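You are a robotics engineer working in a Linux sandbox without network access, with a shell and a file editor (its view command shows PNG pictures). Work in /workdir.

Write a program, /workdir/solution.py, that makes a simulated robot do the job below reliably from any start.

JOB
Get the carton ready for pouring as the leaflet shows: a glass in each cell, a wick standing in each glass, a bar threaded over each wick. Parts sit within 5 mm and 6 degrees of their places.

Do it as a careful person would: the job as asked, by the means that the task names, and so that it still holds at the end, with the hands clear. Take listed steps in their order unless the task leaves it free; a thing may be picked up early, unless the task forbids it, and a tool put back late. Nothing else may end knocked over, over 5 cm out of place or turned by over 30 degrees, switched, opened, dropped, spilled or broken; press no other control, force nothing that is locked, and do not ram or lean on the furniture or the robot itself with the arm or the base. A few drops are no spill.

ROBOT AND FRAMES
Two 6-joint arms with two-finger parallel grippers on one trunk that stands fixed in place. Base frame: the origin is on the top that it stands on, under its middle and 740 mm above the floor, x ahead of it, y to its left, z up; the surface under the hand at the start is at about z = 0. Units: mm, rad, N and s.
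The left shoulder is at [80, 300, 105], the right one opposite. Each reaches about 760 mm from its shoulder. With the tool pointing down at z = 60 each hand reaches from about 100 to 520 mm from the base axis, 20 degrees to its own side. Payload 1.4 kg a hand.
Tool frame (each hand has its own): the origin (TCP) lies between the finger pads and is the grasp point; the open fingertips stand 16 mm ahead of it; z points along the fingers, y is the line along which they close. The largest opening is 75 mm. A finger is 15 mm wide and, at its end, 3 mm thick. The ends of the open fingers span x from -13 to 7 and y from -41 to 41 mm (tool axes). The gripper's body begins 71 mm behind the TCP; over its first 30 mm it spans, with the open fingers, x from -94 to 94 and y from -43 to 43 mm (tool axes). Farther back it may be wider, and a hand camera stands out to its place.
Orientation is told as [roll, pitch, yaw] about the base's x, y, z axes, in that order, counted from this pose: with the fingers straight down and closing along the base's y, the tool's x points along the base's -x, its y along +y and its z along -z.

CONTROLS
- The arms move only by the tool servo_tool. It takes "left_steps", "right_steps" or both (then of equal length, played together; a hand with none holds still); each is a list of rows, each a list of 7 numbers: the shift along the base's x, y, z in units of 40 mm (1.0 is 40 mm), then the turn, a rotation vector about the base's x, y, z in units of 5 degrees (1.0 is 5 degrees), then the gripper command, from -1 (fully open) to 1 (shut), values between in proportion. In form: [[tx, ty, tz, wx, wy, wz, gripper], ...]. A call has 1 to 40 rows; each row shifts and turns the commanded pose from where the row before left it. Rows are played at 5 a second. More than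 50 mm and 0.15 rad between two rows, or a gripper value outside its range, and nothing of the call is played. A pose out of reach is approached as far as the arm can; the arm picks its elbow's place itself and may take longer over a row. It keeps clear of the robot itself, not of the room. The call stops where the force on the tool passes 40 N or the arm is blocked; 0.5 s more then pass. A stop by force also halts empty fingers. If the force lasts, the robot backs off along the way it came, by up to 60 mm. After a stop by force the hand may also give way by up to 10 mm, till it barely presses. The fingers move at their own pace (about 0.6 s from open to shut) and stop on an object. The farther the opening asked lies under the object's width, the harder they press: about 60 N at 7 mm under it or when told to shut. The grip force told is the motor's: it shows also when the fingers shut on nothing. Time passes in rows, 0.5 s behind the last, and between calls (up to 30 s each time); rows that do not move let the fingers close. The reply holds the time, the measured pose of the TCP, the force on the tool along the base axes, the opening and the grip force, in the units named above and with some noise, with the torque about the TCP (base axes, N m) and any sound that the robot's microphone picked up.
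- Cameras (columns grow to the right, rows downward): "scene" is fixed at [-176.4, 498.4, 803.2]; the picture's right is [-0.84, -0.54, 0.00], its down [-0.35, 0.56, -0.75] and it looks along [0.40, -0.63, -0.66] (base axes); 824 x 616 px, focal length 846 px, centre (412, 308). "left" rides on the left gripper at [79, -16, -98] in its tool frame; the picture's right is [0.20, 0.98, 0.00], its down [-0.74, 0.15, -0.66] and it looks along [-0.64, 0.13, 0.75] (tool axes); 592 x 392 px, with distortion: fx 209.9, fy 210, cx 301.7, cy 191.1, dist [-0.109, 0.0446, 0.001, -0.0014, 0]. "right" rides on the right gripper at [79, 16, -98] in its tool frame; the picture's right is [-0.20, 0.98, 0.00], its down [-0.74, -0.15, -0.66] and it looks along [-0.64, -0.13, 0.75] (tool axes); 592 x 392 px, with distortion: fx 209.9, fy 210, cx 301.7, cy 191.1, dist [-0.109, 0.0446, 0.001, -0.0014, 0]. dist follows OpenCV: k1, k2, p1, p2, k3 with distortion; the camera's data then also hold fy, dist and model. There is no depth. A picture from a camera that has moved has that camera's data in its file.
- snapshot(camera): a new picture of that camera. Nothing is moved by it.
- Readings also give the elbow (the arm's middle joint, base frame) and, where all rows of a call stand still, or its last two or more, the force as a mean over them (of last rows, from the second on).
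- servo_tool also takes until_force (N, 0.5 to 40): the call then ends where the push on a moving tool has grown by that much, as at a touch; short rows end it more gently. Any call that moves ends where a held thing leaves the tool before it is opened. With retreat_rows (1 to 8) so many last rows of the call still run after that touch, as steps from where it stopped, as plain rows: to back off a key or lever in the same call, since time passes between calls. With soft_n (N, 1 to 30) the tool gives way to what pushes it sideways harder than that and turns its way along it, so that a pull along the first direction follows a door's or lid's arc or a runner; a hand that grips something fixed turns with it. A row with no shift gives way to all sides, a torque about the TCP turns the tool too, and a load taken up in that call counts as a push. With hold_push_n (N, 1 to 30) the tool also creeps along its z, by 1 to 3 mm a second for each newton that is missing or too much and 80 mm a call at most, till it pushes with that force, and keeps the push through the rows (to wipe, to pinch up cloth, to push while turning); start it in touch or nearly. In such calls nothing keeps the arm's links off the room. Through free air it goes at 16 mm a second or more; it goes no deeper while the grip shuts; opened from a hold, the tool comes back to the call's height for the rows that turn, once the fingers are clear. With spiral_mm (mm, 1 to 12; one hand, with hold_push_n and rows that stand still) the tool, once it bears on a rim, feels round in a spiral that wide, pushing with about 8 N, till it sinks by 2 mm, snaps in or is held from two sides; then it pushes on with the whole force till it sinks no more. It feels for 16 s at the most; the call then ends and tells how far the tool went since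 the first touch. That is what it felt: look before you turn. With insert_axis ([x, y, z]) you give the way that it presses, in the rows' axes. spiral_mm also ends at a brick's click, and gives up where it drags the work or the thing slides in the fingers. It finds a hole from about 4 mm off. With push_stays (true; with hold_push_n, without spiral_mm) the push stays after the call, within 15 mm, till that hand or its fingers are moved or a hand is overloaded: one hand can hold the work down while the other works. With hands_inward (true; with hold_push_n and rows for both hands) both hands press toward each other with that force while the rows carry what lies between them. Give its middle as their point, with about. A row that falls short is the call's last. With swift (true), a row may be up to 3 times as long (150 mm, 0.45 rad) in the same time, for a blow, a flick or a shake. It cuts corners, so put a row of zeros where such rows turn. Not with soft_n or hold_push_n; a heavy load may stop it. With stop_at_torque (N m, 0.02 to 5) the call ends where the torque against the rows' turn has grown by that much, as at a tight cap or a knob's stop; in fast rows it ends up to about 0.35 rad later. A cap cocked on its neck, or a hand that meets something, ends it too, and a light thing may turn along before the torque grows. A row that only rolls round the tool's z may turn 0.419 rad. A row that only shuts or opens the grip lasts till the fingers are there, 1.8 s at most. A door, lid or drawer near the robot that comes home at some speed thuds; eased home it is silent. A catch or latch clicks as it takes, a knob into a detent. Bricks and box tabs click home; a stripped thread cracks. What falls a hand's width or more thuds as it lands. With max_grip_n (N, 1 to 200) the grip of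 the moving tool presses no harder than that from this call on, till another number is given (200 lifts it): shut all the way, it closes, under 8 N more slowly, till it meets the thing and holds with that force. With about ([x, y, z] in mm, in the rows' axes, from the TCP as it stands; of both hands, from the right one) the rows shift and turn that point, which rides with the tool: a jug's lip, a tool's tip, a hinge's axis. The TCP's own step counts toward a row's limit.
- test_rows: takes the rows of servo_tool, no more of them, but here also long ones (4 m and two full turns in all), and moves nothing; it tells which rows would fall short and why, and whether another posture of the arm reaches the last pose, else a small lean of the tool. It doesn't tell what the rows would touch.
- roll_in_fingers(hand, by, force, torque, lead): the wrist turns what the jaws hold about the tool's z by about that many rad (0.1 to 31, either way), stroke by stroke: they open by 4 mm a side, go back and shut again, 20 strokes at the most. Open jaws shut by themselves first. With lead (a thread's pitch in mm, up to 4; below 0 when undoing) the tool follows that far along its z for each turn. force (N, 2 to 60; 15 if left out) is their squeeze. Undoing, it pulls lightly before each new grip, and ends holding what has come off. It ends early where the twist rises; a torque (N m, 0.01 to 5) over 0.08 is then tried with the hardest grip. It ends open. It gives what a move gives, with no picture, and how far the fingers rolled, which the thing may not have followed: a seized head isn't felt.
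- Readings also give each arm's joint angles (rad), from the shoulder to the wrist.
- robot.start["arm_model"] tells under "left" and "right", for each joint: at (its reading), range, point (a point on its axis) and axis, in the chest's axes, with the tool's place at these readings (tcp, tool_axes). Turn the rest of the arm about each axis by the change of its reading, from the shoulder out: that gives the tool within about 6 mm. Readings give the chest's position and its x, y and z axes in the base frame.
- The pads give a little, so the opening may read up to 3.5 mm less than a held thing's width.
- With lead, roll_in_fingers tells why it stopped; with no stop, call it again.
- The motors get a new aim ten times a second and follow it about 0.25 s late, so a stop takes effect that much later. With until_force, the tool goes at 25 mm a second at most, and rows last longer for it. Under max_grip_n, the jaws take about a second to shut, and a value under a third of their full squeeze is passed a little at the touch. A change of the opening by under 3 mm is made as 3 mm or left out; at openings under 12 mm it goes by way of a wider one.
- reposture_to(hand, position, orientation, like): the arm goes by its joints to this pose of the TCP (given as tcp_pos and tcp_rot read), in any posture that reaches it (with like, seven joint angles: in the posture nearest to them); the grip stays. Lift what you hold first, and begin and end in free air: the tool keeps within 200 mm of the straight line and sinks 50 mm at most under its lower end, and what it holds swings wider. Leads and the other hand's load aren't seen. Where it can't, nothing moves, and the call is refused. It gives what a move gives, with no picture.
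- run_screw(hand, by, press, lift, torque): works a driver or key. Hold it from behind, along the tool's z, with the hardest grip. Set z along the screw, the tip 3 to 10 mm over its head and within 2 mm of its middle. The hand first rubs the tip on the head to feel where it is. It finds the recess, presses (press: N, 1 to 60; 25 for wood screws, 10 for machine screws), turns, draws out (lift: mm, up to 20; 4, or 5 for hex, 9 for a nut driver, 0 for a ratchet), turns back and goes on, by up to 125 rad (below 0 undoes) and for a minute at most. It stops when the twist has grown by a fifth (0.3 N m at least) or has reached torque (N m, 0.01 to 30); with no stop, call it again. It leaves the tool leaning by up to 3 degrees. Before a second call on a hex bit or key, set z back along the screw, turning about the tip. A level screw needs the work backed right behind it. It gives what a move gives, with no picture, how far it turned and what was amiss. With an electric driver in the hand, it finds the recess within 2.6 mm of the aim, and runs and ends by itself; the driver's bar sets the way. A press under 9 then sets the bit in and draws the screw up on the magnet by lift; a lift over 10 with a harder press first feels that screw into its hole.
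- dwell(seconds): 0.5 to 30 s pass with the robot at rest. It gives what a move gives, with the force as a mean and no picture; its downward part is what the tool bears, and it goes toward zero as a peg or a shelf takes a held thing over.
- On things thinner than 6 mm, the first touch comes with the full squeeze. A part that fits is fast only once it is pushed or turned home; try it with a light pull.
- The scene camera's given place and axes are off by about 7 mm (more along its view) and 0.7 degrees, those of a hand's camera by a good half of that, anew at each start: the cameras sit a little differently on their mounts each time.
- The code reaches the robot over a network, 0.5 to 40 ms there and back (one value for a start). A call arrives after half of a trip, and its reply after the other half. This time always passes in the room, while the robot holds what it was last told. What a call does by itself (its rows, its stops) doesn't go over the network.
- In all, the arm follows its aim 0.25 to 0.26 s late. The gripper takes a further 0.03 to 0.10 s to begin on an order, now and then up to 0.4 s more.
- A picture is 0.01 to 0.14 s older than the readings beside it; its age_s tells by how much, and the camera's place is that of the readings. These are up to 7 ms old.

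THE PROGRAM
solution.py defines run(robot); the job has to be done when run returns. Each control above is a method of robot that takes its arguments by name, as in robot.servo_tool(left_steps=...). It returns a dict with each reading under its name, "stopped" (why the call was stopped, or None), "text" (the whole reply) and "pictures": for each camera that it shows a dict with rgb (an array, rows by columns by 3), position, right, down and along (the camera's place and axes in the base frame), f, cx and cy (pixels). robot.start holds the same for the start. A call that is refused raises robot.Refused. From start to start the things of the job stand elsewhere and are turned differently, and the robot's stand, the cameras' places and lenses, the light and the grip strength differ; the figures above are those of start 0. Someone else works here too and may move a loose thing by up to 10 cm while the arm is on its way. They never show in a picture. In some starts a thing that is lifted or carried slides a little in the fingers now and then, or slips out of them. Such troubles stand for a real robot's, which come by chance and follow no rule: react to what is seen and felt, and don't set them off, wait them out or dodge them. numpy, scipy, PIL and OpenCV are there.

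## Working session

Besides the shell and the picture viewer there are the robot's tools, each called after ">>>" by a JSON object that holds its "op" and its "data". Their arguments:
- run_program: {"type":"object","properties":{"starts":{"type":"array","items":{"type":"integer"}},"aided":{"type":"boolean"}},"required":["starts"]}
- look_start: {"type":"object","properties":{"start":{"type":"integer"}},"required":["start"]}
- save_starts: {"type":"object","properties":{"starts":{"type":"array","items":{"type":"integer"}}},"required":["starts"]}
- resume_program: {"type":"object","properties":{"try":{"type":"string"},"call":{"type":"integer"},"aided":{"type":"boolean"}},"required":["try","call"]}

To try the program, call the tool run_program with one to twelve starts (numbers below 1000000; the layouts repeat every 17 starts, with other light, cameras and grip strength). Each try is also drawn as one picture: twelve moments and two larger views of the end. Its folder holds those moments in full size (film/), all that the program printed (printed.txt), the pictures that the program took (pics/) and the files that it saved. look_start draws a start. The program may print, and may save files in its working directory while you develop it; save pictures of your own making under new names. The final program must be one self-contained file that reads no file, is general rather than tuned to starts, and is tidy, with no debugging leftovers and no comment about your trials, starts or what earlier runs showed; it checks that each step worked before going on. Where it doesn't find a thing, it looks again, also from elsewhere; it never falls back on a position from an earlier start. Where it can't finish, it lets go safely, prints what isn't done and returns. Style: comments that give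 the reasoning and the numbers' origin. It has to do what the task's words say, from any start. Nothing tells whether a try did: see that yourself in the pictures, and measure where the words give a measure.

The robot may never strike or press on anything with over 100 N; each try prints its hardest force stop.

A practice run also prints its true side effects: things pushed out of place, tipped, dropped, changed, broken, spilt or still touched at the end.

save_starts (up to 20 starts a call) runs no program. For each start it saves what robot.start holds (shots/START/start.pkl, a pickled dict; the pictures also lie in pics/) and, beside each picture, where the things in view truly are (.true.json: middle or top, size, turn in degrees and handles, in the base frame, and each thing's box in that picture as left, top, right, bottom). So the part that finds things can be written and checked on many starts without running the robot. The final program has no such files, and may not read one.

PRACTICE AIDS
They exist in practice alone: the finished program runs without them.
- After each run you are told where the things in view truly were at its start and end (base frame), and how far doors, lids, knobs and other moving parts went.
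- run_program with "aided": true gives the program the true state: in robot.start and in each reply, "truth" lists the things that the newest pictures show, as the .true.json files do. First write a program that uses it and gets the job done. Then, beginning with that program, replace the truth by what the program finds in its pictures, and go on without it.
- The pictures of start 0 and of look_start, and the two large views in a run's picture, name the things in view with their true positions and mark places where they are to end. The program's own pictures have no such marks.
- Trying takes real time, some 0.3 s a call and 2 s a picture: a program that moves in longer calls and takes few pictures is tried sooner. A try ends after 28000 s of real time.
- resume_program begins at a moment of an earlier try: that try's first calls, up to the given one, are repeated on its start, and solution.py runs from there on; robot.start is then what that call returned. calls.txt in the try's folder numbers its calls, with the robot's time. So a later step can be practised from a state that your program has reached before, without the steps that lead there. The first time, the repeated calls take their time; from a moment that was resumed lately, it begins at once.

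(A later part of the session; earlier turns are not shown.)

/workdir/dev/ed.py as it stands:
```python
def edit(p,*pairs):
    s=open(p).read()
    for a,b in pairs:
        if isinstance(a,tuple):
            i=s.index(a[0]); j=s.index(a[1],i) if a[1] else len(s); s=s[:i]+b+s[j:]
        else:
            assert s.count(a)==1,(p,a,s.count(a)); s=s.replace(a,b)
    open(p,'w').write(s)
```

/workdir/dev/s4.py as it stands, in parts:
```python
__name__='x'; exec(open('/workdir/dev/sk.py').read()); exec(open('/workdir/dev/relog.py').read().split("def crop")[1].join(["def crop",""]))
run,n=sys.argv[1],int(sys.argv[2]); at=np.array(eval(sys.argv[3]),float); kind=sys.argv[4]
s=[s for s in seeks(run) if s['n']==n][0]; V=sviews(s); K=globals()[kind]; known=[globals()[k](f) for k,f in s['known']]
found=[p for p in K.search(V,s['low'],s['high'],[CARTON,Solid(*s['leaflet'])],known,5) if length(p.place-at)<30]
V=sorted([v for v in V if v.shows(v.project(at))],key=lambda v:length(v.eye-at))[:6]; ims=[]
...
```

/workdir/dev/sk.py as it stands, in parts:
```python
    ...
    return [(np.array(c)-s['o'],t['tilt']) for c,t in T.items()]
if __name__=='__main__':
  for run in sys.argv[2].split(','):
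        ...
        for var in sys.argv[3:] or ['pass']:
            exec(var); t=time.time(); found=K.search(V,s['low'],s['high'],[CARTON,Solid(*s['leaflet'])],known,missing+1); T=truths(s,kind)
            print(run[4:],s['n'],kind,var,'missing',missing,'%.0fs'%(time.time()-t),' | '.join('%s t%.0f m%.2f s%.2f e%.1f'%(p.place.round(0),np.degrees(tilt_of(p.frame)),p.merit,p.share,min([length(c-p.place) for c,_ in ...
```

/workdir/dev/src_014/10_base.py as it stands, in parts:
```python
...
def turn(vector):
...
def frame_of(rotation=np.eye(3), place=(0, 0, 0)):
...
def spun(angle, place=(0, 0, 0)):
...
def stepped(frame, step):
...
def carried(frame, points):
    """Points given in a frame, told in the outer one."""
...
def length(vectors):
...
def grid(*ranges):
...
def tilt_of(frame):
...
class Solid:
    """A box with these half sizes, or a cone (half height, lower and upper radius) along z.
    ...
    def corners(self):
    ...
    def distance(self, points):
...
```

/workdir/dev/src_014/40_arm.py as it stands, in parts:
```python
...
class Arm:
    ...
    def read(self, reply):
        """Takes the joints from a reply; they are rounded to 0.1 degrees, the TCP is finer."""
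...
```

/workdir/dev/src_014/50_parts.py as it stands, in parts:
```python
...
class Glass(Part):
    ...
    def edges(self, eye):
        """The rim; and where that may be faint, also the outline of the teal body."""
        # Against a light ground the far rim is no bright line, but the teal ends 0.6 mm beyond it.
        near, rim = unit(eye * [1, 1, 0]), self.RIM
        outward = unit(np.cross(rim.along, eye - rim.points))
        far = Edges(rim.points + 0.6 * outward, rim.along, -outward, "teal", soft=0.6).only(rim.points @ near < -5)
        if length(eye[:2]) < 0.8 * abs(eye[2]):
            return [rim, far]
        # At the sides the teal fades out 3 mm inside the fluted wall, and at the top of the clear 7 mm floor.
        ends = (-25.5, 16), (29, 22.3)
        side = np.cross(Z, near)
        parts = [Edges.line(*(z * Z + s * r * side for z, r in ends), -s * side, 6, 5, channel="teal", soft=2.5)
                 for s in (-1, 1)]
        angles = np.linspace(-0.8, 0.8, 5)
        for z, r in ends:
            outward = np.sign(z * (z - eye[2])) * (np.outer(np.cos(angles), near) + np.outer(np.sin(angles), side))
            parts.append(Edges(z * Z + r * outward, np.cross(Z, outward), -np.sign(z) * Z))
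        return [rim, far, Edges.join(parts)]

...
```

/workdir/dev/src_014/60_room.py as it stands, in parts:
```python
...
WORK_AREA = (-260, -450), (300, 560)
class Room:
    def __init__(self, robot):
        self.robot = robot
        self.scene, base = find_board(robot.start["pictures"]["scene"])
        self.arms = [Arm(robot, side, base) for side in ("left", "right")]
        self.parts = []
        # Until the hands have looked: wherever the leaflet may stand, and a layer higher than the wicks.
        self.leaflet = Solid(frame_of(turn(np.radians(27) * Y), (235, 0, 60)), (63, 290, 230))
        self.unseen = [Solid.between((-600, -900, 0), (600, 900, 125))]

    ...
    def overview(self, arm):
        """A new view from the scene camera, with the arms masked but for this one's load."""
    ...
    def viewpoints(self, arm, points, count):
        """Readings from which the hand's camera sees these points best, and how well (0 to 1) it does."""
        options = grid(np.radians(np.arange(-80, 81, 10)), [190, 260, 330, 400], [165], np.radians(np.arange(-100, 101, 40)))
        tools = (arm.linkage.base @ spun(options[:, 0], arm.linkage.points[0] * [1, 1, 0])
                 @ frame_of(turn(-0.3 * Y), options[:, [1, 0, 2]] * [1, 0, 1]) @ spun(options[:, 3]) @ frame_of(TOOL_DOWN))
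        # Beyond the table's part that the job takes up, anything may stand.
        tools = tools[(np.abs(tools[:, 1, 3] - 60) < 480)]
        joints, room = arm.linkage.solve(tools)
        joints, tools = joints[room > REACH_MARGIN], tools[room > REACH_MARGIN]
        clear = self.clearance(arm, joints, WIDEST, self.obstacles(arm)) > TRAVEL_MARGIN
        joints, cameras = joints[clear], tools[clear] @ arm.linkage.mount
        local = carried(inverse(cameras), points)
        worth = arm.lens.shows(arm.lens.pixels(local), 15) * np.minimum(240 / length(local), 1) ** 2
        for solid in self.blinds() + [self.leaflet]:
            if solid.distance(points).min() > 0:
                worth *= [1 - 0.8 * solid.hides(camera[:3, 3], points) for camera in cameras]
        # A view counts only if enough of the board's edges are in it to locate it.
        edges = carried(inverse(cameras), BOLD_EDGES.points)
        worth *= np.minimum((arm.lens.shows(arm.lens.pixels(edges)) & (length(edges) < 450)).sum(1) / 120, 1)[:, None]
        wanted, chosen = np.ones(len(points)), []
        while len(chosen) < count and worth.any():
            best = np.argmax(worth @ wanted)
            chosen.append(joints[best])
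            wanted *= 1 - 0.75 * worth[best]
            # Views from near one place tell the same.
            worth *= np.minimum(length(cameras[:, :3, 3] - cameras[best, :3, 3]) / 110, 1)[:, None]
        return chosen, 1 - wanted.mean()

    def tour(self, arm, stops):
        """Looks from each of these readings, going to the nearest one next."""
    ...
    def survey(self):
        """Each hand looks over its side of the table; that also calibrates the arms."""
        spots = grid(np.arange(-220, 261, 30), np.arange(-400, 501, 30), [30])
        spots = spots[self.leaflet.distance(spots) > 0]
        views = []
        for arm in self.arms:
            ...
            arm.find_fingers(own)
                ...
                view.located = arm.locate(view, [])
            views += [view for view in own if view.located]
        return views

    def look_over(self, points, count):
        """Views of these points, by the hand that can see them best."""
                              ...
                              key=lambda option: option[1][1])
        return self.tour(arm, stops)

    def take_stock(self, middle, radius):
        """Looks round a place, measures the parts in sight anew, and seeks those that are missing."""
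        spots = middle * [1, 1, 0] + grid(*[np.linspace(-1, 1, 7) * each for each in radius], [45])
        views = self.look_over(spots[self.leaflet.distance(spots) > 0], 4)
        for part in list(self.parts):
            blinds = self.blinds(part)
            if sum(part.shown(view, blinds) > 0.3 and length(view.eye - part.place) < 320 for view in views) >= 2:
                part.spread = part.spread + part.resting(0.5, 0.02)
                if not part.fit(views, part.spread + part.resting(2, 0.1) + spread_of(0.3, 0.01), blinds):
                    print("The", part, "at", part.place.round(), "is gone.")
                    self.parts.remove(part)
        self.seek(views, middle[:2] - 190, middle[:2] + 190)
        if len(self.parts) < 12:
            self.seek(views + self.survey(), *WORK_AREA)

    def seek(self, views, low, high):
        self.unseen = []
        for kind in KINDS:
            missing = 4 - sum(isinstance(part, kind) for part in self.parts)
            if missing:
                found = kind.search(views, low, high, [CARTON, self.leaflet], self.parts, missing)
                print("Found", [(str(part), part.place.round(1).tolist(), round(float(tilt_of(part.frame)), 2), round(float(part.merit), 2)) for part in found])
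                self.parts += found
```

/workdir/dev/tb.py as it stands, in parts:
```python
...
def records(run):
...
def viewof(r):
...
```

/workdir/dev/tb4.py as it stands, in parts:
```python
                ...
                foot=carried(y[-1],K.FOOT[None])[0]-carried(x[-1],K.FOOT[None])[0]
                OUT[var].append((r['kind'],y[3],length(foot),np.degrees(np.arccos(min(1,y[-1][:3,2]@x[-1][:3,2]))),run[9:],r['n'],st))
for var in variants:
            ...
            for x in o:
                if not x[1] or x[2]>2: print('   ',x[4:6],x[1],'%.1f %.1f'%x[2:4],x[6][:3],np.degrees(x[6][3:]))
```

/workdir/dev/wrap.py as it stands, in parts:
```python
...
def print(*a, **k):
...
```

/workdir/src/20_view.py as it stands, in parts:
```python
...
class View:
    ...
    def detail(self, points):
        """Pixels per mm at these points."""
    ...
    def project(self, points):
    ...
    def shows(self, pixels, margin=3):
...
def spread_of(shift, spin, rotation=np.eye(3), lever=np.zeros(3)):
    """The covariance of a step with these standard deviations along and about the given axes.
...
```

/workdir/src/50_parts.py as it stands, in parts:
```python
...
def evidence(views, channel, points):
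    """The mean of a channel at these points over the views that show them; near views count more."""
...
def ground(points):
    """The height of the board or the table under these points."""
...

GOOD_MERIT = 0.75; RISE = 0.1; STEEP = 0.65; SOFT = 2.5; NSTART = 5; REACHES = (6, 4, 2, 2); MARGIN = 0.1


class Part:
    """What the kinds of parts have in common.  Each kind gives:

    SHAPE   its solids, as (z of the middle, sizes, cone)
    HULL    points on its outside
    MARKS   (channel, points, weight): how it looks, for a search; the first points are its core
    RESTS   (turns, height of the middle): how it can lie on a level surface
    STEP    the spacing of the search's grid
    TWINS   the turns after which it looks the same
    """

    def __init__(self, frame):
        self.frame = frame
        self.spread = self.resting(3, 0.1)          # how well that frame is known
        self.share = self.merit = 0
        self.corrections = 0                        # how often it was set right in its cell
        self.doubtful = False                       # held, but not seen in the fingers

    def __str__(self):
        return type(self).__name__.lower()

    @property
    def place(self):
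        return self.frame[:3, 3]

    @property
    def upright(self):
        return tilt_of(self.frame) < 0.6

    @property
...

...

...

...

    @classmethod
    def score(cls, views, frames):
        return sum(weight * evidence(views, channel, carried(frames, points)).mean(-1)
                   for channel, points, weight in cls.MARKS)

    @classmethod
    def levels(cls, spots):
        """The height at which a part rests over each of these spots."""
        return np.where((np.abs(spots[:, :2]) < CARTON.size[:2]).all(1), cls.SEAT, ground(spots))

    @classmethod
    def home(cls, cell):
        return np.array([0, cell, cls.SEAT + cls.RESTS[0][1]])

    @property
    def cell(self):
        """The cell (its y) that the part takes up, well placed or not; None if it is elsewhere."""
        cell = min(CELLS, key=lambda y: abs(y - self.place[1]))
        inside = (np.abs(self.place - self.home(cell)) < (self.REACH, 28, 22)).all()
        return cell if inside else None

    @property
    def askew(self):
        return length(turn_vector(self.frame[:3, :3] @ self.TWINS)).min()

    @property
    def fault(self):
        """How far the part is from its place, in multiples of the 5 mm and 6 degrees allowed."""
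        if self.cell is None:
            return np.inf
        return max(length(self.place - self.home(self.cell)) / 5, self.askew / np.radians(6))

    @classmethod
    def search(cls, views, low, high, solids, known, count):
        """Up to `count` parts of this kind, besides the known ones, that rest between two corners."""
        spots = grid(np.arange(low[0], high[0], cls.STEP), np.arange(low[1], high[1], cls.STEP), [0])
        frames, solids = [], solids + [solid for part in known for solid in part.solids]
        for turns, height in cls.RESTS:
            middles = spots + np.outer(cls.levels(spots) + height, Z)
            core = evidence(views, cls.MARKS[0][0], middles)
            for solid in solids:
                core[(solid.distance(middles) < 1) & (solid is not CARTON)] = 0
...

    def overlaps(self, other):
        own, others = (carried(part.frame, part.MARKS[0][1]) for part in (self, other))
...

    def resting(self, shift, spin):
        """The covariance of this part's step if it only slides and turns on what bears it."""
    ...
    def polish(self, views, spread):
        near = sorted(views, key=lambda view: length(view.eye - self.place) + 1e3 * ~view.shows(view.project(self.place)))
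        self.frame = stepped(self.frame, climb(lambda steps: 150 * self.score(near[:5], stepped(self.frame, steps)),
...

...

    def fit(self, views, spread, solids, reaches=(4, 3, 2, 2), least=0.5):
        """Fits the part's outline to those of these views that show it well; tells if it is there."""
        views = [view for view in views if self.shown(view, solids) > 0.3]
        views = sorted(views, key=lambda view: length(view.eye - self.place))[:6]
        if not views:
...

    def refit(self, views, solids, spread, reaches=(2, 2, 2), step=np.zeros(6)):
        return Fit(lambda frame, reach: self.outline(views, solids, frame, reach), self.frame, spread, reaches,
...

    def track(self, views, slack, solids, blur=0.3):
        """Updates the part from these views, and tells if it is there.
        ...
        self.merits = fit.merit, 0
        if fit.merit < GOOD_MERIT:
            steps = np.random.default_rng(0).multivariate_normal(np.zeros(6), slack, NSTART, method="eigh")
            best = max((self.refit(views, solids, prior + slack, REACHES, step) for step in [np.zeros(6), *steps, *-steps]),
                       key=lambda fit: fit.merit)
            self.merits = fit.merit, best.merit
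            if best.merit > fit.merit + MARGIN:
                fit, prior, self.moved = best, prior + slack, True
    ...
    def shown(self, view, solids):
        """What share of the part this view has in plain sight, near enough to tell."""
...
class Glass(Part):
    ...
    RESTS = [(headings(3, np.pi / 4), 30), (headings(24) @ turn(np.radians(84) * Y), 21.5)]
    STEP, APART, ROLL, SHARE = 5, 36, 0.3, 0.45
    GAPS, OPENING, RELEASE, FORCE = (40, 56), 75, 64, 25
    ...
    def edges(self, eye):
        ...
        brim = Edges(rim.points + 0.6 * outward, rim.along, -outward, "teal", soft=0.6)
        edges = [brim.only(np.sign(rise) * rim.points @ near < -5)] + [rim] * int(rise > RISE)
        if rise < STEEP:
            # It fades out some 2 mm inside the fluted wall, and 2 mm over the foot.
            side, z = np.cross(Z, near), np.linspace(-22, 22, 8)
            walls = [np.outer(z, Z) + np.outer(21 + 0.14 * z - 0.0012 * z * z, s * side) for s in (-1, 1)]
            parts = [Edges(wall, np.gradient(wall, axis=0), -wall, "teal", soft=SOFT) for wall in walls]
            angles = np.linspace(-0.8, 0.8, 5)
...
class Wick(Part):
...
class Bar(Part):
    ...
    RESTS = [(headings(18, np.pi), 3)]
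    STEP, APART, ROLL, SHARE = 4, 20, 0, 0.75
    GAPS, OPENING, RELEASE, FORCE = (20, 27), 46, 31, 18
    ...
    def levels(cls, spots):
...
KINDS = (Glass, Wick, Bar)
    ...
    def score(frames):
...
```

>>> {"op": "run_program", "data": {"starts": [0], "aided": true}}

```text
start 0: the program ran to its end; ended at 55 s after 31 calls; force stops 1, the hardest at 43 N; side effects: none; picture: runs/015_start0/film.png
truly, at the start (base frame, mm): petal glass middle [248.0, 32.0, 43.0], turned -2.0 degrees; long wick middle [225.0, -365.0, 59.0], turned -90.0 degrees; centring bar middle [225.0, -465.0, 28.0], turned -90.0 degrees; petal glass middle [156.0, 25.0, 43.0], turned 49.0 degrees; long wick middle [285.0, -365.0, 59.0], turned -90.0 degrees; centring bar middle [285.0, -465.0, 28.0], turned -90.0 degrees; petal glass middle [313.0, 172.0, 43.0], turned 80.0 degrees; long wick middle [345.0, -365.0, 59.0], turned -90.0 degrees; centring bar middle [345.0, -465.0, 28.0], turned -90.0 degrees; petal glass middle [410.0, -97.0, 43.0], turned -88.0 degrees; long wick middle [405.0, -365.0, 59.0], turned -90.0 degrees; centring bar middle [405.0, -465.0, 28.0], turned -90.0 degrees; pouring carton middle [315.0, -170.0, 30.0], turned -90.0 degrees; dark grey work board middle [315.0, -170.0, 14.0], turned -90.0 degrees; wicking leaflet middle [590.0, -198.0, 133.0], turned -90.0 degrees
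truly, at the end (base frame, mm): petal glass middle [248.0, 32.0, 43.0], turned -2.0 degrees; long wick middle [225.0, -365.0, 59.0], turned -90.0 degrees; centring bar middle [225.0, -465.0, 28.0], turned -90.0 degrees; petal glass middle [156.0, 25.0, 43.0], turned 49.0 degrees; long wick middle [285.0, -365.0, 59.0], turned -90.0 degrees; centring bar middle [285.0, -465.0, 28.0], turned -90.0 degrees; petal glass middle [313.0, 172.0, 43.0], turned 80.0 degrees; long wick middle [345.0, -365.0, 59.0], turned -90.0 degrees; centring bar middle [345.0, -465.0, 28.0], turned -90.0 degrees; petal glass middle [410.0, -97.0, 43.0], turned -88.0 degrees; long wick middle [405.0, -365.0, 59.0], turned -90.0 degrees; centring bar middle [405.0, -465.0, 28.0], turned -90.0 degrees; pouring carton middle [315.0, -170.0, 30.0], turned -90.0 degrees; dark grey work board middle [315.0, -170.0, 14.0], turned -90.0 degrees; wicking leaflet middle [590.0, -198.0, 133.0], turned -90.0 degrees
before [ -0.6   0.2  -0.7   0.6  17.5 -15.1]
stopped in row 25 (right hand): the force on the tool passed its limit at 43 N (the readings are from after the stop); the commanded pose is now the measured one [256.1, -479.8, 35.0] [-0.015, -0.007, -0.014] [0.5, -0.2, -0.6]
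clock: 19.4
left_tcp_pos: [398.2, 295.6, 115.1]
left_tcp_rot: [-0.008, 0.007, 0.005]
left_contact_force: [-0.6, 0.6, 0.1]
left_wrist_torque: [0.0, -0.01, 0.04]
left_finger_gap: 75.0
left_grip_force: 0.0
left_joint angles: [0.007, 0.438, 0.0, 1.33, 1.381, 1.562, 0.012]
left_elbow: [192.2, 299.0, 343.
None [255.9, -479.7, 35.0] [-0.4, 0.4, 0.6]
after [ -2.    1.7  -5.8  -4.   10.5 -11.6]
stopped in row 14 (right hand): the force on the tool changed by as much as was asked; the commanded pose now lies on the row's line, as far along as the tool got [254.3, -480.0, 32.7] [-0.012, -0.002, -0.009] [-0.4, -0.3, 0.6]
clock: 38.8
left_tcp_pos: [398.2, 295.6, 115.1]
left_tcp_rot: [-0.008, 0.007, 0.005]
left_contact_force: [0.1, -0.2, 0.5]
left_wrist_torque: [0.03, 0.02, -0.05]
left_finger_gap: 75.0
left_grip_force: 0.0
left_joint angles: [0.007, 0.438, 0.0, 1.33, 1.381, 1.562, 0.012]
left_elbow: [192.2, 299.0, 343
None [254.3, -479.8, 32.7] [0.0, -0.2, -0.3]
after [ -0.4   1.5  -1.6  -4.9   9.6 -13. ]
```

```bash
cd /workdir; export OMP_NUM_THREADS=1; cat > /tmp/e.py <<'E'
exec(open('dev/ed.py').read())
edit('src/50_parts.py',('STEP, APART, ROLL, SHARE = 5, 36, 0.3, 0.45','STEP, APART, ROLL, SHARE = 5, 36, 0.3, 0.35'),
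('''            # It fades out some 2 mm inside the fluted wall, and 2 mm over the foot.
''','''            # It fades out just inside the bulging wall, 2 mm sooner against wood, and 3 mm over the foot.
            waist = 21.2 if ground(self.place) else 19.2
'''),('21 + 0.14 * z','waist + 0.14 * z'),
('''near = sorted(views, key=lambda view: length(view.eye - self.place) + 1e3 * ~view.shows(view.project(self.place)))''',
 '''near = sorted(views, key=lambda view: -view.detail(self.place) * view.shows(view.project(self.place)))'''),
('''key=lambda view: length(view.eye - self.place))[:6]''','''key=lambda view: -view.detail(self.place))[:6]'''))
E
python3 /tmp/e.py; R=014_start3,014_start11,014_start13,014_start14,014_start16,014_start12; (python3 dev/tb5.py Glass $R;  python3 dev/tb4.py Wick $R ALWAYS=True ALWAYS=False) > /tmp/a.txt &  python3 dev/tb4.py Bar $R ALWAYS=True ALWAYS=False; wait; cat /tmp/a.txt
```

```text
== ALWAYS=True
Bar 196 lost 1 foot err pct50/80/95 [0.2 0.9 4.8] >2 19 >4 13 ang95 6.3
== ALWAYS=False
Bar 196 lost 1 foot err pct50/80/95 [0.2 0.9 4.8] >2 19 >4 13 ang95 6.3
== pass
Glass True 92 lost 4 moved 1 rms [0.3 0.3 0.1] share [0.72, 0.87, 0.98]
    3 235 False False [ 9.3 23.5  9. ] 0.06 [0.05, 0.11]
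    14 241 False True [-1.9  9.4  9. ] 0.24 [0.11, 0.21]
    14 245 False False [-0.9  7.7  9.1] 0.06 [0.04, 0.09]
    12 36 False False [nan nan nan] 0.0 [0.0, 0.03]
Glass False 27 lost 0 moved 5 rms [1.3 0.9 0.6] share [0.5, 0.61, 0.73]
    3 116 True True [1.1 0.4 0.6] 0.69 [0.66, 0.77]
    13 81 True True [ 2.4 -0.6  0.5] 0.92 [0.61, 0.77]
    13 106 True True [ 0.8 -1.4  0.5] 0.79 [0.42, 0.53]
    16 37 True True [ 2.8 -1.1  0.6] 0.55 [0.38, 0.53]
    16 139 True True [3.2 2.1 0.8] 0.72 [0.28, 0.51]
== ALWAYS=True
Wick 190 lost 0 foot err pct50/80/95 [ 1.2  4.1 11.1] >2 72 >4 40 ang95 4.8
== ALWAYS=False
Wick 190 lost 0 foot err pct50/80/95 [ 1.6  6.1 13.5] >2 85 >4 55 ang95 8.0
```

```bash
cd /workdir; export OMP_NUM_THREADS=1; sed -i "s/run\[9:\],r\['n'\],st))/run[9:],r['n'],st,np.round(y[7],2).tolist(),np.round(x[7],2).tolist()))/; s/np.degrees(x\[6\]\[3:\]))/np.degrees(x[6][3:]),x[7],x[8])/" dev/tb4.py; R=014_start3,014_start11,014_start13,014_start14,014_start16,014_start12; python3 dev/tb4.py Bar $R > /tmp/a.txt & python3 dev/tb1.py Bar,Wick $R; wait; cat /tmp/a.txt
```

```text
== pass 51 ms
Bar 169 lost 0 moved 2 mean [-0.3 -0.   0.2] rms [0.5 0.4 0.4] tilt 0.5 bad 2
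   ('16', 539, True, True) [-0.6 -0.   0.5] -0 0.48 0.71
   ('16', 617, True, False) [-1.8  0.2  1. ] 0 0.82 0.00
   ('16', 619, True, False) [-1.8  0.2  1. ] -0 0.82 0.00
   ('16', 625, True, True) [-0.4  0.5  0.1] -0 0.59 0.80
Wick 155 lost 0 moved 0 mean [-0.1 -0.1  0.3] rms [0.4 0.5 0.7] tilt 0.5 bad 8
   ('14', 354, True, False) [-1.1  0.2  1.7] 1 0.81 0.00
   ('14', 356, True, False) [-1.1  0.1  1.7] 1 0.80 0.00
   ('14', 361, True, False) [0.2 0.4 2.5] 0 0.84 0.00
   ('14', 364, True, False) [0.1 0.5 2.5] 1 0.85 0.00
   ('14', 366, True, False) [0.1 0.5 2.5] 1 0.85 0.00
   ('14', 369, True, False) [0.1 0.4 2.5] 1 0.85 0.00
   ('14', 371, True, False) [0.2 0.4 2.5] 1 0.83 0.00
   ('14', 374, True, False) [-0.6  0.4  2.4] 0 0.82 0.00
== pass
Bar 196 lost 1 foot err pct50/80/95 [0.2 0.9 4.8] >2 19 >4 13 ang95 6.3
    ('3', 631) True 2.4 1.0 [ 1.6  0.  -2.4] [0.2 1.  0.1] [0.73, 0.8] [0.79, 0.0]
    ('3', 713) True 2.7 8.0 [2.3 0.  6.9] [-0.6 -2.6  0.2] [0.74, 0.74] [0.78, 0.0]
    ('3', 716) True 5.5 12.4 [-3.9  0.  -4.9] [ 0.6 -7.2 -0. ] [0.57, 0.65] [0.8, 0.0]
    ('3', 695) True 2.0 1.1 [ 1.8  0.  -1.9] [-0.1  0.5  0.1] [0.73, 0.8] [0.79, 0.0]
    ('13', 488) True 6.8 15.9 [-2.2  0.  -3.6] [-0.1 -7.1 -0.5] [0.65, 0.66] [0.8, 0.0]
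    ('13', 579) True 3.3 6.0 [2.  0.  4.2] [ 0.1 -8.  -0.4] [0.64, 0.64] [0.78, 0.0]
    ('13', 579) True 6.5 5.1 [-8.   0.   3.5] [-0.5 -8.8 -0.5] [0.55, 0.57] [0.78, 0.0]
    ('14', 510) True 4.5 5.9 [-0.3  0.   4.5] [ 0.5  5.4 -0.3] [0.63, 0.7] [0.68, 0.71]
    ('14', 622) True 6.9 11.0 [-2.7  0.  -6.7] [ 0.4 -8.   0.3] [0.54, 0.54] [0.76, 0.0]
    ('14', 627) True 5.0 6.4 [-1.2  0.  -6.4] [-0.6 -6.6 -0.2] [0.59, 0.61] [0.76, 0.0]
    ('14', 665) True 6.2 7.7 [-1.1  0.  -6.4] [-0.2  6.9 -0.5] [0.47, 0.57] [0.78, 0.0]
    ('14', 673) True 2.6 5.2 [-6.6  0.  -2. ] [ 0.4 -2.5 -0.2] [0.58, 0.67] [0.68, 0.68]
    ('16', 489) True 2.7 1.4 [-7.4  0.   0.8] [-0.3 -2.8  0. ] [0.69, 0.78] [0.77, 0.0]
    ('16', 510) False 11.5 16.5 [ -2.2   0.  -16. ] [-0.8 -3.9  0.1] [0.48, 0.48] [0.73, 0.74]
    ('16', 594) True 7.4 6.1 [-3.5  0.  -8.1] [ 0.4  9.  -0.3] [0.55, 0.59] [0.76, 0.0]
    ('16', 577) True 9.9 16.1 [-0.9  0.  -9.7] [-0.1 -7.6 -0.1] [0.55, 0.54] [0.7, 0.71]
    ('12', 533) True 8.1 0.6 [-7.4  0.  -3.5] [0.1 0.6 0.3] [0.31, 0.51] [0.78, 0.0]
    ('12', 572) True 4.8 8.5 [-9.  0. -5.] [ 0.7 -5.  -0.1] [0.57, 0.62] [0.85, 0.0]
    ('12', 572) True 4.1 6.2 [ 2.4  0.  -4. ] [ 0.3 -5.7 -0.7] [0.62, 0.67] [0.85, 0.0]
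    ('12', 608) True 11.7 21.0 [ -0.4   0.  -13.1] [ 0.1 -8.8  0.2] [0.57, 0.58] [0.79, 0.0]
```

```bash
cd /workdir; export OMP_NUM_THREADS=1; R=014_start3,014_start11,014_start13,014_start14,014_start16,014_start12; time python3 dev/tb4.py Bar $R NSTART=20 "NSTART=20;MARGIN=.06" "NSTART=20;REACHES=(4,3,2,2);MARGIN=.06"  > /tmp/a.txt & python3 dev/tb4.py Wick $R NSTART=20 "NSTART=20;MARGIN=.06;GOOD_MERIT=.85" "NSTART=20;REACHES=(4,3,2,2);MARGIN=.04;GOOD_MERIT=.9"; wait; cat /tmp/a.txt
```

```text
== NSTART=20
Wick 190 lost 0 foot err pct50/80/95 [ 1.2  4.  10.4] >2 71 >4 38 ang95 3.9
== NSTART=20;MARGIN=.06;GOOD_MERIT=.85
Wick 190 lost 0 foot err pct50/80/95 [1.1 3.8 9.5] >2 66 >4 35 ang95 3.5
== NSTART=20;REACHES=(4,3,2,2);MARGIN=.04;GOOD_MERIT=.9
Wick 190 lost 0 foot err pct50/80/95 [1.1 3.8 9.5] >2 67 >4 35 ang95 3.4
Still running in the background as job /tmp/bash_jobs.1000/713c3af34354 (pid 8762).
```

```bash
cat /tmp/a.txt
```

```text
== NSTART=20
Bar 196 lost 0 foot err pct50/80/95 [0.2 0.6 1.2] >2 5 >4 3 ang95 1.4
== NSTART=20;MARGIN=.06
Bar 196 lost 0 foot err pct50/80/95 [0.2 0.5 1.1] >2 2 >4 2 ang95 1.2
== NSTART=20;REACHES=(4,3,2,2);MARGIN=.06
Bar 196 lost 0 foot err pct50/80/95 [0.2 0.6 1.2] >2 4 >4 4 ang95 1.2
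```

```bash
cd /workdir; export OMP_NUM_THREADS=1; cat > /tmp/e.py <<'E'
exec(open('dev/ed.py').read())
edit('src/50_parts.py',
(('GOOD_MERIT = 0.75;','    def __init__(self, frame):'),'''class Part:
    """What the kinds of parts have in common.  Each kind gives its shape and looks:

    SHAPE    its solids, as (z of the middle, sizes, cone)
    HULL     points on its outside
    FOOT     the point on which it stands
    TWINS    the turns after which it looks the same
    MARKS    (channel, points, weight): how it looks, for a search; the first points are its core
    RESTS    (turns, height of the middle): how it can lie on a level surface, the right way first
    STEP     the spacing of the search's grid
    APART    how near the middles of two of them can be
    SHARE    how much of its outline has to be found; a wrong place yields up to two thirds of that
    ROLL     how unsure its turn about its own axis is (the rim of a glass has eight petals)

    its place in a cell:

    SEAT     the height of its foot there
    REACH    how far off along x it still counts as taking up the cell
    LIFT     how far above its seat it is clear of the cell and of what stands in it

    and how it is handled:

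    OPENING  the fingers' gap for taking it, and RELEASE that for which there is room in a cell
    GAPS     the least and most that the gap reads while it is held
    FORCE    the grip in N
    SWING    how far it may turn in the fingers, about the tool's axes
    """

'''),
(('''    @classmethod
    def search(''','    def overlaps('),'''    @classmethod
    def candidates(cls, views, low, high, solids, propped):
        """Frames between two corners whose middle looks like this kind of part, and their scores.

        They rest on the level surface there, or, if propped, lie any way at any height.
        """
        spots = grid(np.arange(low[0], high[0], cls.STEP), np.arange(low[1], high[1], cls.STEP), [0])
        if propped:
            turns = Rotation.random(1500, random_state=0).as_matrix()
            layers = spots + np.arange(4, 110, cls.STEP)[:, None, None] * Z
            ways = [(turns[turns[:, 2, 2] > cls.STEEPEST], layers.reshape(-1, 3), 150)]
        else:
            ways = [(turns, spots + np.outer(cls.levels(spots) + height, Z), 1000) for turns, height in cls.RESTS]
        frames = []
        for turns, middles, most in ways:
            core = sum(weight * evidence(views, channel, middles[:, None] + points).mean(-1)
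                       for channel, points, weight in cls.CORE) if propped else evidence(views, cls.MARKS[0][0], middles)
            middles, core = middles[core > 0.4], core[core > 0.4]
            for solid in solids:
                core[(solid.distance(middles) < 1) & (solid is not CARTON)] = 0
            frames.append(frame_of(turns, middles[np.argsort(-core)[:min(most, (core > 0).sum())], None]))
        frames = np.concatenate([each.reshape(-1, 4, 4) for each in frames])
        chunks = np.array_split(frames, len(frames) // 2000 + 1)
        return frames, np.concatenate([cls.score(views, chunk) for chunk in chunks])

    @classmethod
    def search(cls, views, low, high, solids, known, count, dropped=False):
        """Up to `count` parts of this kind besides the known ones; a dropped one may be propped up."""
        found, solids = [], solids + [solid for part in known for solid in part.solids]
        for propped in [False] + [True] * dropped:
            frames, scores = cls.candidates(views, low, high, solids, propped)
            for _ in range(8 + 4 * count):
                if scores.max(initial=0) < 0.25:
                    break
                part = cls(frames[np.argmax(scores)])
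                alike = frames[:, :3, 2] @ part.frame[:3, 2] > 0.8
                scores[alike & (length(frames[:, :3, 3] - part.place) < 3 * cls.STEP)] = 0
                part.polish(views, part.resting(cls.STEP, 0.15) + propped * spread_of(2 * cls.STEP, 0.15))
                if not part.fit(views, part.resting(3, 0.1) + propped * spread_of(3, 0.1), solids):
                    continue
                # A free pose can bend to anything, so it has to be clearly the better one.
                part.merit = part.share * cls.score(views, part.frame) - 0.1 * propped
                rivals = [other for other in found if part.overlaps(other)]
                if not any(map(part.overlaps, known)) and all(part.merit > other.merit for other in rivals):
                    found = [other for other in found if other not in rivals] + [part]
                if not propped:
                    scores[length(frames[:, :3, 3] - part.place) < cls.APART] = 0
        return sorted((part for part in found if part.merit > 0.16), key=lambda part: -part.merit)[:count]

'''),
(('    def fit(self, views, spread','    def refit('),'''    def best_views(self, views, solids):
        return sorted((view for view in views if self.shown(view, solids) > 0.3), key=lambda view: -view.detail(self.place))[:6]

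    def fit(self, views, spread, solids):
        """Fits the part's outline to those of these views that show it well; tells if it is there."""
        views = self.best_views(views, solids)
        if not views:
            return False
        fit = self.refit(views, solids, spread, (4, 3, 2, 2))
        self.frame, self.spread, self.share = fit.frame, fit.spread + self.resting(0.3, 0.01), fit.share
        return fit.share > self.SHARE and fit.count >= 12

'''),
('fit.merit < GOOD_MERIT','fit.merit < 0.75'),('slack, NSTART, method','slack, 20, method'),('REACHES, step','(6, 4, 2, 2), step'),('fit.merit + MARGIN','fit.merit + 0.1'),
('rise > RISE','rise > 0.1'),('rise < STEEP','rise < 0.65'),('soft=SOFT','soft=2.5'),
('''            core = sum(weight * evidence(views, channel, middles[:, None] + points).mean(-1)
                       for channel, points, weight in cls.CORE) if propped else evidence(views, cls.MARKS[0][0], middles)
''','''            core = evidence(views, cls.MARKS[0][0], middles)
'''),
)
E
echo
```

```text
(no output)
```

```bash
cd /workdir; export OMP_NUM_THREADS=1; python3 /tmp/e.py; cat > /tmp/e.py <<'E'
exec(open('dev/ed.py').read())
edit('src/50_parts.py',
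(('''    @classmethod
    def score(''','''    @classmethod
    def levels('''),'''    @classmethod
    def score(cls, views, frames):
        """How much the views look as if such a part had each of these frames; 1 at best."""
        return np.concatenate([
            sum(weight * evidence(views, channel, carried(chunk, points)).mean(-1) for channel, points, weight in cls.MARKS)
            for chunk in np.array_split(frames, len(frames) // 2000 + 1)])

'''),
(('''    @classmethod
    def candidates(''','    def overlaps('),'''    @classmethod
    def likely(cls, views, middles, known):
        """Those of these places that look like such a part and are not taken, the most alike first."""
        core = evidence(views, cls.MARKS[0][0], middles)
        middles = middles[np.argsort(-core)[:(core > 0.4).sum()]]
        for part in known:
            middles = middles[length(middles - part.place) > cls.APART * isinstance(part, cls)]
        return middles

    @classmethod
    def level_frames(cls, views, spots, known):
        """Likely frames of a part that rests on the level surface at one of these spots."""
        return np.concatenate([
            frame_of(turns, cls.likely(views, spots + np.outer(cls.levels(spots) + height, Z), known)[:2000, None]).reshape(-1, 4, 4)
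            for turns, height in cls.RESTS])

    @classmethod
    def propped_frames(cls, views, spots, known):
        """Likely frames of a part that lies any way over these spots, bred from random ones."""
        middles = cls.likely(views, (spots + np.arange(4, 110, cls.STEP)[:, None, None] * Z).reshape(-1, 3), known)
        chance, count = np.random.default_rng(0), min(60000, 20 * len(middles))
        frames = frame_of(turn(chance.normal(size=(count, 3)) * 2), middles[(chance.random(count) ** 3 * len(middles)).astype(int)])
        for size in (8, 6, 4, 3, 2):
            frames = frames[np.argsort(-cls.score(views, frames))]
            # Only the best of each 10 mm cube breeds, so that one false spot does not take over.
            firsts = np.unique(np.round(frames[:, :3, 3] / 10), axis=0, return_index=True)[1]
            parents = np.repeat(frames[np.sort(firsts)[:300]], 50, 0)
            frames = stepped(parents, chance.normal(size=(len(parents), 6)) * chance.random((len(parents), 1))
                             * np.repeat([size, size / 40], 3))
        return frames

    @classmethod
    def search(cls, views, spots, solids, known, count, dropped):
        """Up to `count` parts of this kind besides the known ones; a dropped one may be propped up."""
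        found, solids = [], solids + [solid for part in known for solid in part.solids]
        for propped in [False] + [True] * dropped:
            frames = (cls.propped_frames if propped else cls.level_frames)(views, spots, known)
            scores = cls.score(views, frames)
            for _ in range(8 + 4 * count):
                if scores.max(initial=0) < 0.25:
                    break
                part = cls(frames[np.argmax(scores)])
                alike = frames[:, :3, 2] @ part.frame[:3, 2] > 0.8
                scores[alike & (length(frames[:, :3, 3] - part.place) < 3 * cls.STEP)] = 0
                part.polish(views, part.resting(cls.STEP, 0.15) + propped * spread_of(3, 0.08))
                if (not part.fit(views, part.resting(3, 0.1) + propped * spread_of(3, 0.08), solids)
                        or any(map(part.overlaps, known))):
                    continue
                # A free pose can bend to anything, so it has to be clearly the better one.
                part.merit = part.share * cls.score(views, part.frame[None])[0] - 0.1 * propped
                rivals = [other for other in found if part.overlaps(other)]
                if all(part.merit > other.merit for other in rivals):
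                    found = [other for other in found if other not in rivals] + [part]
                scores[length(frames[:, :3, 3] - part.place) < cls.APART] = 0
        return sorted((part for part in found if part.merit > 0.16), key=lambda part: -part.merit)[:count]

'''))
edit('src/60_room.py',
("        self.parts = []\n","        self.parts = []\n        self.chance = np.random.default_rng(0)\n"),
('''        tools = (arm.linkage.base @ spun(options[:, 0]''','''        # A second look is taken from other places than the first.
        options += self.chance.uniform(-1, 1, options.shape) * [0.08, 30, 0, 0.3]
        tools = (arm.linkage.base @ spun(options[:, 0]'''),
('''            views += [view for view in own if view.located]
        return views
''','''            views += [view for view in own if view.located]
        return views + [self.overview(arm)]
'''),
("        return self.tour(arm, stops)\n","        return self.tour(arm, stops) + [self.overview(arm)]\n"),
(('    def take_stock(',None),'''    def take_stock(self, middle, radius):
        """Looks round a place, measures the parts in sight anew, and seeks those that are missing."""
        spots = middle * [1, 1, 0] + grid(*[np.linspace(-1, 1, 7) * each for each in radius], [45])
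        views = self.look_over(spots[self.leaflet.distance(spots) > 0], 4)
        for part in list(self.parts):
            blinds = self.blinds(part)
            # At 0.65 px a mm the hand's camera is 320 mm away.
            near = [view for view in part.best_views(views, blinds) if view.detail(part.place) > 0.65]
            if len(near) >= 2:
                part.spread = part.spread + part.resting(0.5, 0.02) + spread_of(0.3, 0.01)
                if not part.track(near, part.resting(3, 0.1) + (part.cell is not None) * spread_of(2, 0.08), blinds):
                    print("The", part, "at", part.place.round(), "is gone.")
                    self.parts.remove(part)
        self.seek(views, middle[:2] - 170, middle[:2] + 170, dropped=True)
        if len(self.parts) < 12:
            self.seek(views + self.survey(), *WORK_AREA)

    def seek(self, views, low, high, dropped=False):
        """Adds those of the missing parts that these views show between two corners."""
        self.unseen = []
        for kind in KINDS:
            missing = 4 - sum(isinstance(part, kind) for part in self.parts)
            if missing:
                spots = grid(np.arange(low[0], high[0], kind.STEP), np.arange(low[1], high[1], kind.STEP), [0])
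                spots = spots[self.leaflet.distance(spots + 20 * Z) > 0]
                found = kind.search(views, spots, [CARTON, self.leaflet], self.parts, missing, dropped)
                print("Found", [(str(part), part.place.round(1).tolist(), round(float(tilt_of(part.frame)), 2), round(float(part.merit), 2)) for part in found])
                self.parts += found
'''))
edit('dev/sk.py',("found=K.search(V,s['low'],s['high'],[CARTON,Solid(*s['leaflet'])],known,missing+1)","found=dosearch(K,V,s,known,missing+1)"),
("if __name__","""def dosearch(K,V,s,known,count):
    low,high=s['low'],s['high']; spots=grid(np.arange(low[0],high[0],K.STEP),np.arange(low[1],high[1],K.STEP),[0]); lf=Solid(*s['leaflet'])
    return K.search(V,spots[lf.distance(spots+20*Z)>0],[CARTON,lf],known,count,bool(high[0]-low[0]<400))
if __name__"""))
edit('dev/s4.py',("K.search(V,s['low'],s['high'],[CARTON,Solid(*s['leaflet'])],known,5)","dosearch(K,V,s,known,5)"))
E
python3 /tmp/e.py; python3 dev/sk.py Glass,Wick,Bar 014_start3,014_start14 | cut -c1-260 > /tmp/a.txt & python3 dev/sk.py Glass,Wick,Bar 014_start16,014_start12 | cut -c1-260; wait; cat /tmp/a.txt
```

```text
start16 34 Glass pass missing 4 2s [-81. 160.  43.] t0 m0.91 s0.97 e0.2 | [  8. 349.  43.] t0 m0.67 s0.83 e0.1 | [106. -48.  43.] t0 m0.54 s0.78 e0.3 | [-231.  138.   22.] t84 m0.42 s0.61 e1.6
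start16 34 Wick pass missing 4 4s [ -90. -195.   59.] t0 m0.69 s0.97 e0.3 | [  30. -195.   59.] t0 m0.66 s0.95 e0.2 | [ -30. -195.   59.] t0 m0.63 s0.98 e0.3 | [  90. -196.   59.] t0 m0.58 s0.94 e0.6
start16 34 Bar pass missing 4 3s [ -90. -295.   28.] t0 m0.86 s0.89 e0.2 | [ -30. -295.   28.] t0 m0.74 s0.81 e0.2 | [  30. -295.   28.] t0 m0.72 s0.79 e0.3
start16 48 Glass pass missing 1 3s [-230.  137.   21.] t84 m0.42 s0.61 e2.1
start16 48 Bar pass missing 1 3s 
start16 81 Bar pass missing 1 3s 
start16 288 Bar pass missing 1 2s 
start16 323 Bar pass missing 1 2s [  90. -295.   28.] t0 m0.68 s0.78 e0.1
start12 34 Glass pass missing 4 2s [-99.  28.  43.] t0 m0.81 s0.92 e0.4 | [-139.  307.   43.] t0 m0.65 s0.82 e0.3 | [ 79. -44.  43.] t0 m0.56 s0.73 e0.2 | [138. 304.  43.] t0 m0.53 s0.74 e0.1
start12 34 Wick pass missing 4 3s [ -30. -195.   59.] t0 m0.68 s0.97 e0.1 | [  30. -195.   59.] t0 m0.67 s0.97 e0.1 | [ -90. -195.   59.] t0 m0.61 s0.93 e0.2 | [  90. -195.   59.] t0 m0.46 s0.88 e0.3
start12 34 Bar pass missing 4 2s [ -90. -295.   28.] t0 m0.80 s0.86 e0.2 | [ -30. -295.   28.] t0 m0.77 s0.84 e0.2 | [  30. -295.   28.] t0 m0.72 s0.79 e0.1
start12 47 Glass pass missing 1 3s [-96. -58.  43.] t0 m0.89 s0.98 e0.8
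start12 47 Bar pass missing 1 3s 
start12 81 Bar pass missing 1 3s 
start12 256 Bar pass missing 1 2s [-152.   74.   -8.] t82 m0.35 s0.89 e99.0 | [155. 141. 108.] t55 m0.20 s0.76 e99.0
start12 291 Bar pass missing 1 3s [  90. -295.   28.] t0 m0.70 s0.79 e0.3
start3 34 Glass pass missing 4 2s [-99. 131.  43.] t0 m0.86 s0.97 e0.3 | [ -1. 210.  43.] t0 m0.84 s0.94 e0.2 | [131. 343.  43.] t0 m0.53 s0.77 e0.7 | [-107.  430.   22.] t84 m0.36 s0.63 e0.8
start3 34 Wick pass missing 4 2s [ -90. -195.   59.] t0 m0.72 s0.96 e0.1 | [  30. -195.   59.] t0 m0.70 s0.97 e0.3 | [  90. -195.   59.] t0 m0.62 s0.93 e0.4 | [ -30. -195.   59.] t0 m0.61 s0.94 e0.2
start3 34 Bar pass missing 4 2s [ -90. -295.   28.] t0 m0.77 s0.81 e0.4 | [  30. -295.   28.] t0 m0.68 s0.75 e0.1
start3 245 Glass pass missing 1 4s [-114.  160.   35.] t84 m0.42 s0.66 e1.3
start3 245 Bar pass missing 2 3s 
start3 279 Glass pass missing 1 2s [-115.  160.   35.] t84 m0.42 s0.62 e0.7
start3 279 Bar pass missing 2 3s 
start3 365 Glass pass missing 1 2s [-115.  160.   35.] t84 m0.49 s0.67 e0.7
start3 365 Bar pass missing 2 3s [  90. -295.   28.] t0 m0.66 s0.78 e0.3 | [ -29. -295.   28.] t0 m0.66 s0.76 e0.6
start14 34 Glass pass missing 4 2s [-117.  106.   43.] t0 m0.87 s0.93 e0.1 | [-114.  255.   43.] t0 m0.81 s0.92 e0.2 | [ 84. 193.  43.] t0 m0.62 s0.76 e0.2 | [ 24. 447.  22.] t84 m0.42 s0.62 e1.5
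start14 34 Wick pass missing 4 5s [  90. -196.   59.] t0 m0.69 s0.92 e0.6 | [ -30. -195.   59.] t0 m0.68 s0.90 e0.1 | [  30. -195.   59.] t0 m0.67 s0.86 e0.3 | [ -90. -195.   59.] t0 m0.63 s0.88 e0.3
start14 34 Bar pass missing 4 2s [ -30. -295.   28.] t0 m0.74 s0.80 e0.2 | [ -90. -295.   28.] t0 m0.71 s0.77 e0.2 | [  30. -295.   28.] t0 m0.70 s0.76 e0.2 | [  90. -295.   28.] t0 m0.70 s0.78 e0.2
start14 256 Glass pass missing 1 3s [-103.  199.   35.] t84 m0.63 s0.74 e0.8
```

```bash
cd /workdir; export OMP_NUM_THREADS=1; cat > /tmp/e.py <<'E'
exec(open('dev/ed.py').read())
edit('src/50_parts.py',
('''                        or any(map(part.overlaps, known))):
''','''                        or any(map(part.overlaps, known)) or (propped and not part.borne(views, solids))):
'''),
('''    def overlaps(self, other):''','''    def borne(self, views, solids):
        """Whether a free pose is credible: seen from two places, and touching something but not inside it."""
        points = carried(self.frame, np.concatenate([self.HULL, self.MARKS[0][1]]))
        hard = min(solid.distance(points).min() for solid in [TABLE, BOARD] + solids if solid is not CARTON)
        touch = min(solid.distance(points).min() for solid in [CARTON] + RAILS + STOPS)
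        return len(self.best_views(views, solids)) > 1 and hard > -3 and min(hard, touch) < 4

    def overlaps(self, other):'''))
E
python3 /tmp/e.py; sed -i "s/missing+1)/missing+2)/" dev/sk.py; python3 dev/sk.py Bar 014_start3,014_start14,014_start11 Bar.SHARE=.5 | cut -c1-300 | sed 's/Bar Bar.SHARE=.5//' > /tmp/a.txt & python3 dev/sk.py Bar 014_start16,014_start12,014_start13 Bar.SHARE=.5 | cut -c1-300| sed 's/Bar Bar.SHARE=.5//'; wait; cat /tmp/a.txt
```

```text
start16 34  missing 4 3s [ -90. -295.   28.] t0 m0.86 s0.89 e0.2 | [ -30. -295.   28.] t0 m0.74 s0.81 e0.2 | [  30. -295.   28.] t0 m0.72 s0.79 e0.3 | [  90. -295.   28.] t0 m0.66 s0.75 e0.3
start16 48  missing 1 4s 
start16 81  missing 1 3s [  90. -295.   28.] t0 m0.61 s0.75 e0.5
start16 288  missing 1 2s 
start16 323  missing 1 3s [  90. -295.   28.] t0 m0.68 s0.78 e0.1
start12 34  missing 4 3s [ -90. -295.   28.] t0 m0.80 s0.86 e0.2 | [ -30. -295.   28.] t0 m0.77 s0.84 e0.2 | [  30. -295.   28.] t0 m0.72 s0.79 e0.1 | [  90. -295.   28.] t0 m0.64 s0.74 e0.4
start12 47  missing 1 3s 
start12 81  missing 1 3s [  90. -295.   28.] t0 m0.61 s0.74 e0.2
start12 256  missing 1 2s 
start12 291  missing 1 3s [  90. -295.   28.] t0 m0.70 s0.79 e0.3
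start13 34  missing 4 2s [ -90. -295.   28.] t0 m0.86 s0.90 e0.2 | [ -30. -295.   28.] t0 m0.81 s0.90 e0.1 | [  30. -295.   28.] t0 m0.71 s0.79 e0.2 | [  90. -295.   28.] t0 m0.60 s0.73 e0.1 | [-256.  -41.    3.] t0 m0.19 s0.54 e99.0
start13 236  missing 1 2s [ -38. -151.  106.] t45 m0.22 s0.63 e99.0 | [ -82. -168.   95.] t46 m0.16 s0.57 e99.0
start13 270  missing 1 3s [  90. -295.   28.] t0 m0.67 s0.76 e0.5
start3 34  missing 4 3s [ -90. -295.   28.] t0 m0.77 s0.81 e0.4 | [  30. -295.   28.] t0 m0.68 s0.75 e0.1 | [ -30. -295.   28.] t0 m0.67 s0.75 e0.2 | [  90. -295.   28.] t0 m0.63 s0.74 e0.3 | [ -82. -309.   16.] t0 m0.32 s0.50 e19.8 | [ -18. -309.   16.] t0 m0.26 s0.50 e22.0
start3 245  missing 2 3s [-229.  362.    3.] t0 m0.16 s0.52 e99.0
start3 279  missing 2 3s [ -30. -295.   28.] t0 m0.65 s0.73 e0.1 | [  90. -295.   28.] t0 m0.57 s0.70 e0.3
start3 365  missing 2 3s [  90. -295.   28.] t0 m0.66 s0.78 e0.3 | [ -29. -295.   28.] t0 m0.66 s0.76 e0.6
start14 34  missing 4 2s [ -30. -295.   28.] t0 m0.74 s0.80 e0.2 | [ -90. -295.   28.] t0 m0.71 s0.77 e0.2 | [  30. -295.   28.] t0 m0.70 s0.76 e0.2 | [  90. -295.   28.] t0 m0.70 s0.78 e0.2 | [-205. -314.    3.] t0 m0.17 s0.54 e99.0 | [-210. -397.    3.] t0 m0.16 s0.53 e99.0
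start11 34  missing 4 3s [ -30. -295.   28.] t0 m0.75 s0.79 e0.2 | [ -90. -295.   28.] t0 m0.72 s0.76 e0.2 | [  30. -295.   28.] t0 m0.70 s0.75 e0.2 | [  90. -295.   28.] t0 m0.68 s0.77 e0.2
```

```bash
cd /workdir; export OMP_NUM_THREADS=1; cat > /tmp/e.py <<'E'
exec(open('dev/ed.py').read())
edit('src/50_parts.py',('STEP, APART, ROLL, SHARE = 4, 20, 0, 0.75','STEP, APART, ROLL, SHARE = 4, 20, 0, 0.64'),
('if part.merit > 0.16)','if part.merit > 0.45 * cls.SHARE)'))
E
python3 /tmp/e.py; cat > dev/s5.py <<'E'
exec(open('/workdir/dev/tb.py').read())
for run in sys.argv[1].split(','):
    R=records(run); o=pickle.load(open('/workdir/runs/'+run+'/tracks.pkl','rb'))[1]
    for a,r in zip(R,R[1:]):
        if a['held'] and not r['held'] and r['kind']=='Bar':
            v,s=viewof(r); b=Bar(r['after']); P=np.array([t['centre'] for t in r['truth'] if t['name']=='long wick'])-o; p=P[np.argmin(length(P-b.place))]
            s=[x for x in s if not (x.cone and x.size[1]<12 and length(x.frame[:2,3]-p[:2])<5)]+b.solids
            out=[]
            for off in (0,8):
                w=Wick(frame_of(place=p+off*X)); w.spread=w.resting(.7,.02); ok=w.track([v],w.resting(1,.02)+spread_of(0,0.03,lever=46*Z),s); out+=[ok,w.moved,round(w.share,2),w.place-p]
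            print(run,r['n'],*out)
E
python3 dev/s5.py 014_start3,014_start14,014_start16,014_start12
```

```text
014_start3 641 True False 1.0 [-0.2 -0.5 -0. ] True False 0.89 [ 7.6 -1.4 -0. ]
014_start3 680 True False 1.0 [-0.  -0.7  0. ] True True 1.0 [ 3.5 -1.1 -0. ]
014_start3 720 True False 1.0 [-0.4 -0.7 -0. ] True True 1.0 [ 3.3 -0.7 -0. ]
014_start3 757 True False 1.0 [ 0.1 -0.5  0. ] True True 1.0 [ 3.6 -0.7 -0. ]
014_start14 536 True False 0.89 [-0.5  0.1 -0. ] True True 0.89 [ 6.1 -0.5 -0. ]
014_start14 590 True False 1.0 [-0.4  0.4 -0. ] True True 1.0 [ 3.3  0.3 -0. ]
014_start14 634 True False 1.0 [-0.2  0.  -0. ] True False 0.94 [ 7.5 -0.2 -0. ]
014_start14 677 True False 1.0 [-0.   0.2 -0. ] True False 0.89 [ 8.6 -0.2  0. ]
014_start16 523 True False 1.0 [0.4 0.  0. ] True True 1.0 [ 4.  -0.1 -0. ]
014_start16 561 True False 1.0 [ 0.   0.3 -0. ] True True 1.0 [ 3.7  0.2 -0. ]
014_start16 601 True False 1.0 [-0.2 -0.2 -0. ] True True 1.0 [ 3.5 -0.2 -0. ]
014_start16 644 True False 1.0 [-0.2 -0.3 -0. ] True True 1.0 [ 3.4 -0.5 -0. ]
014_start12 495 True False 1.0 [-0.5  0.1 -0. ] True True 1.0 [ 3.2 -0.  -0. ]
014_start12 537 True False 1.0 [ 0.1 -0.4  0. ] True True 1.0 [ 3.7 -0.5 -0. ]
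014_start12 584 True False 1.0 [-0.3  0.3 -0. ] True True 1.0 [ 3.4  0.1 -0. ]
014_start12 624 True False 1.0 [-0.5  0.  -0. ] True True 1.0 [ 3.2 -0.1 -0. ]
```

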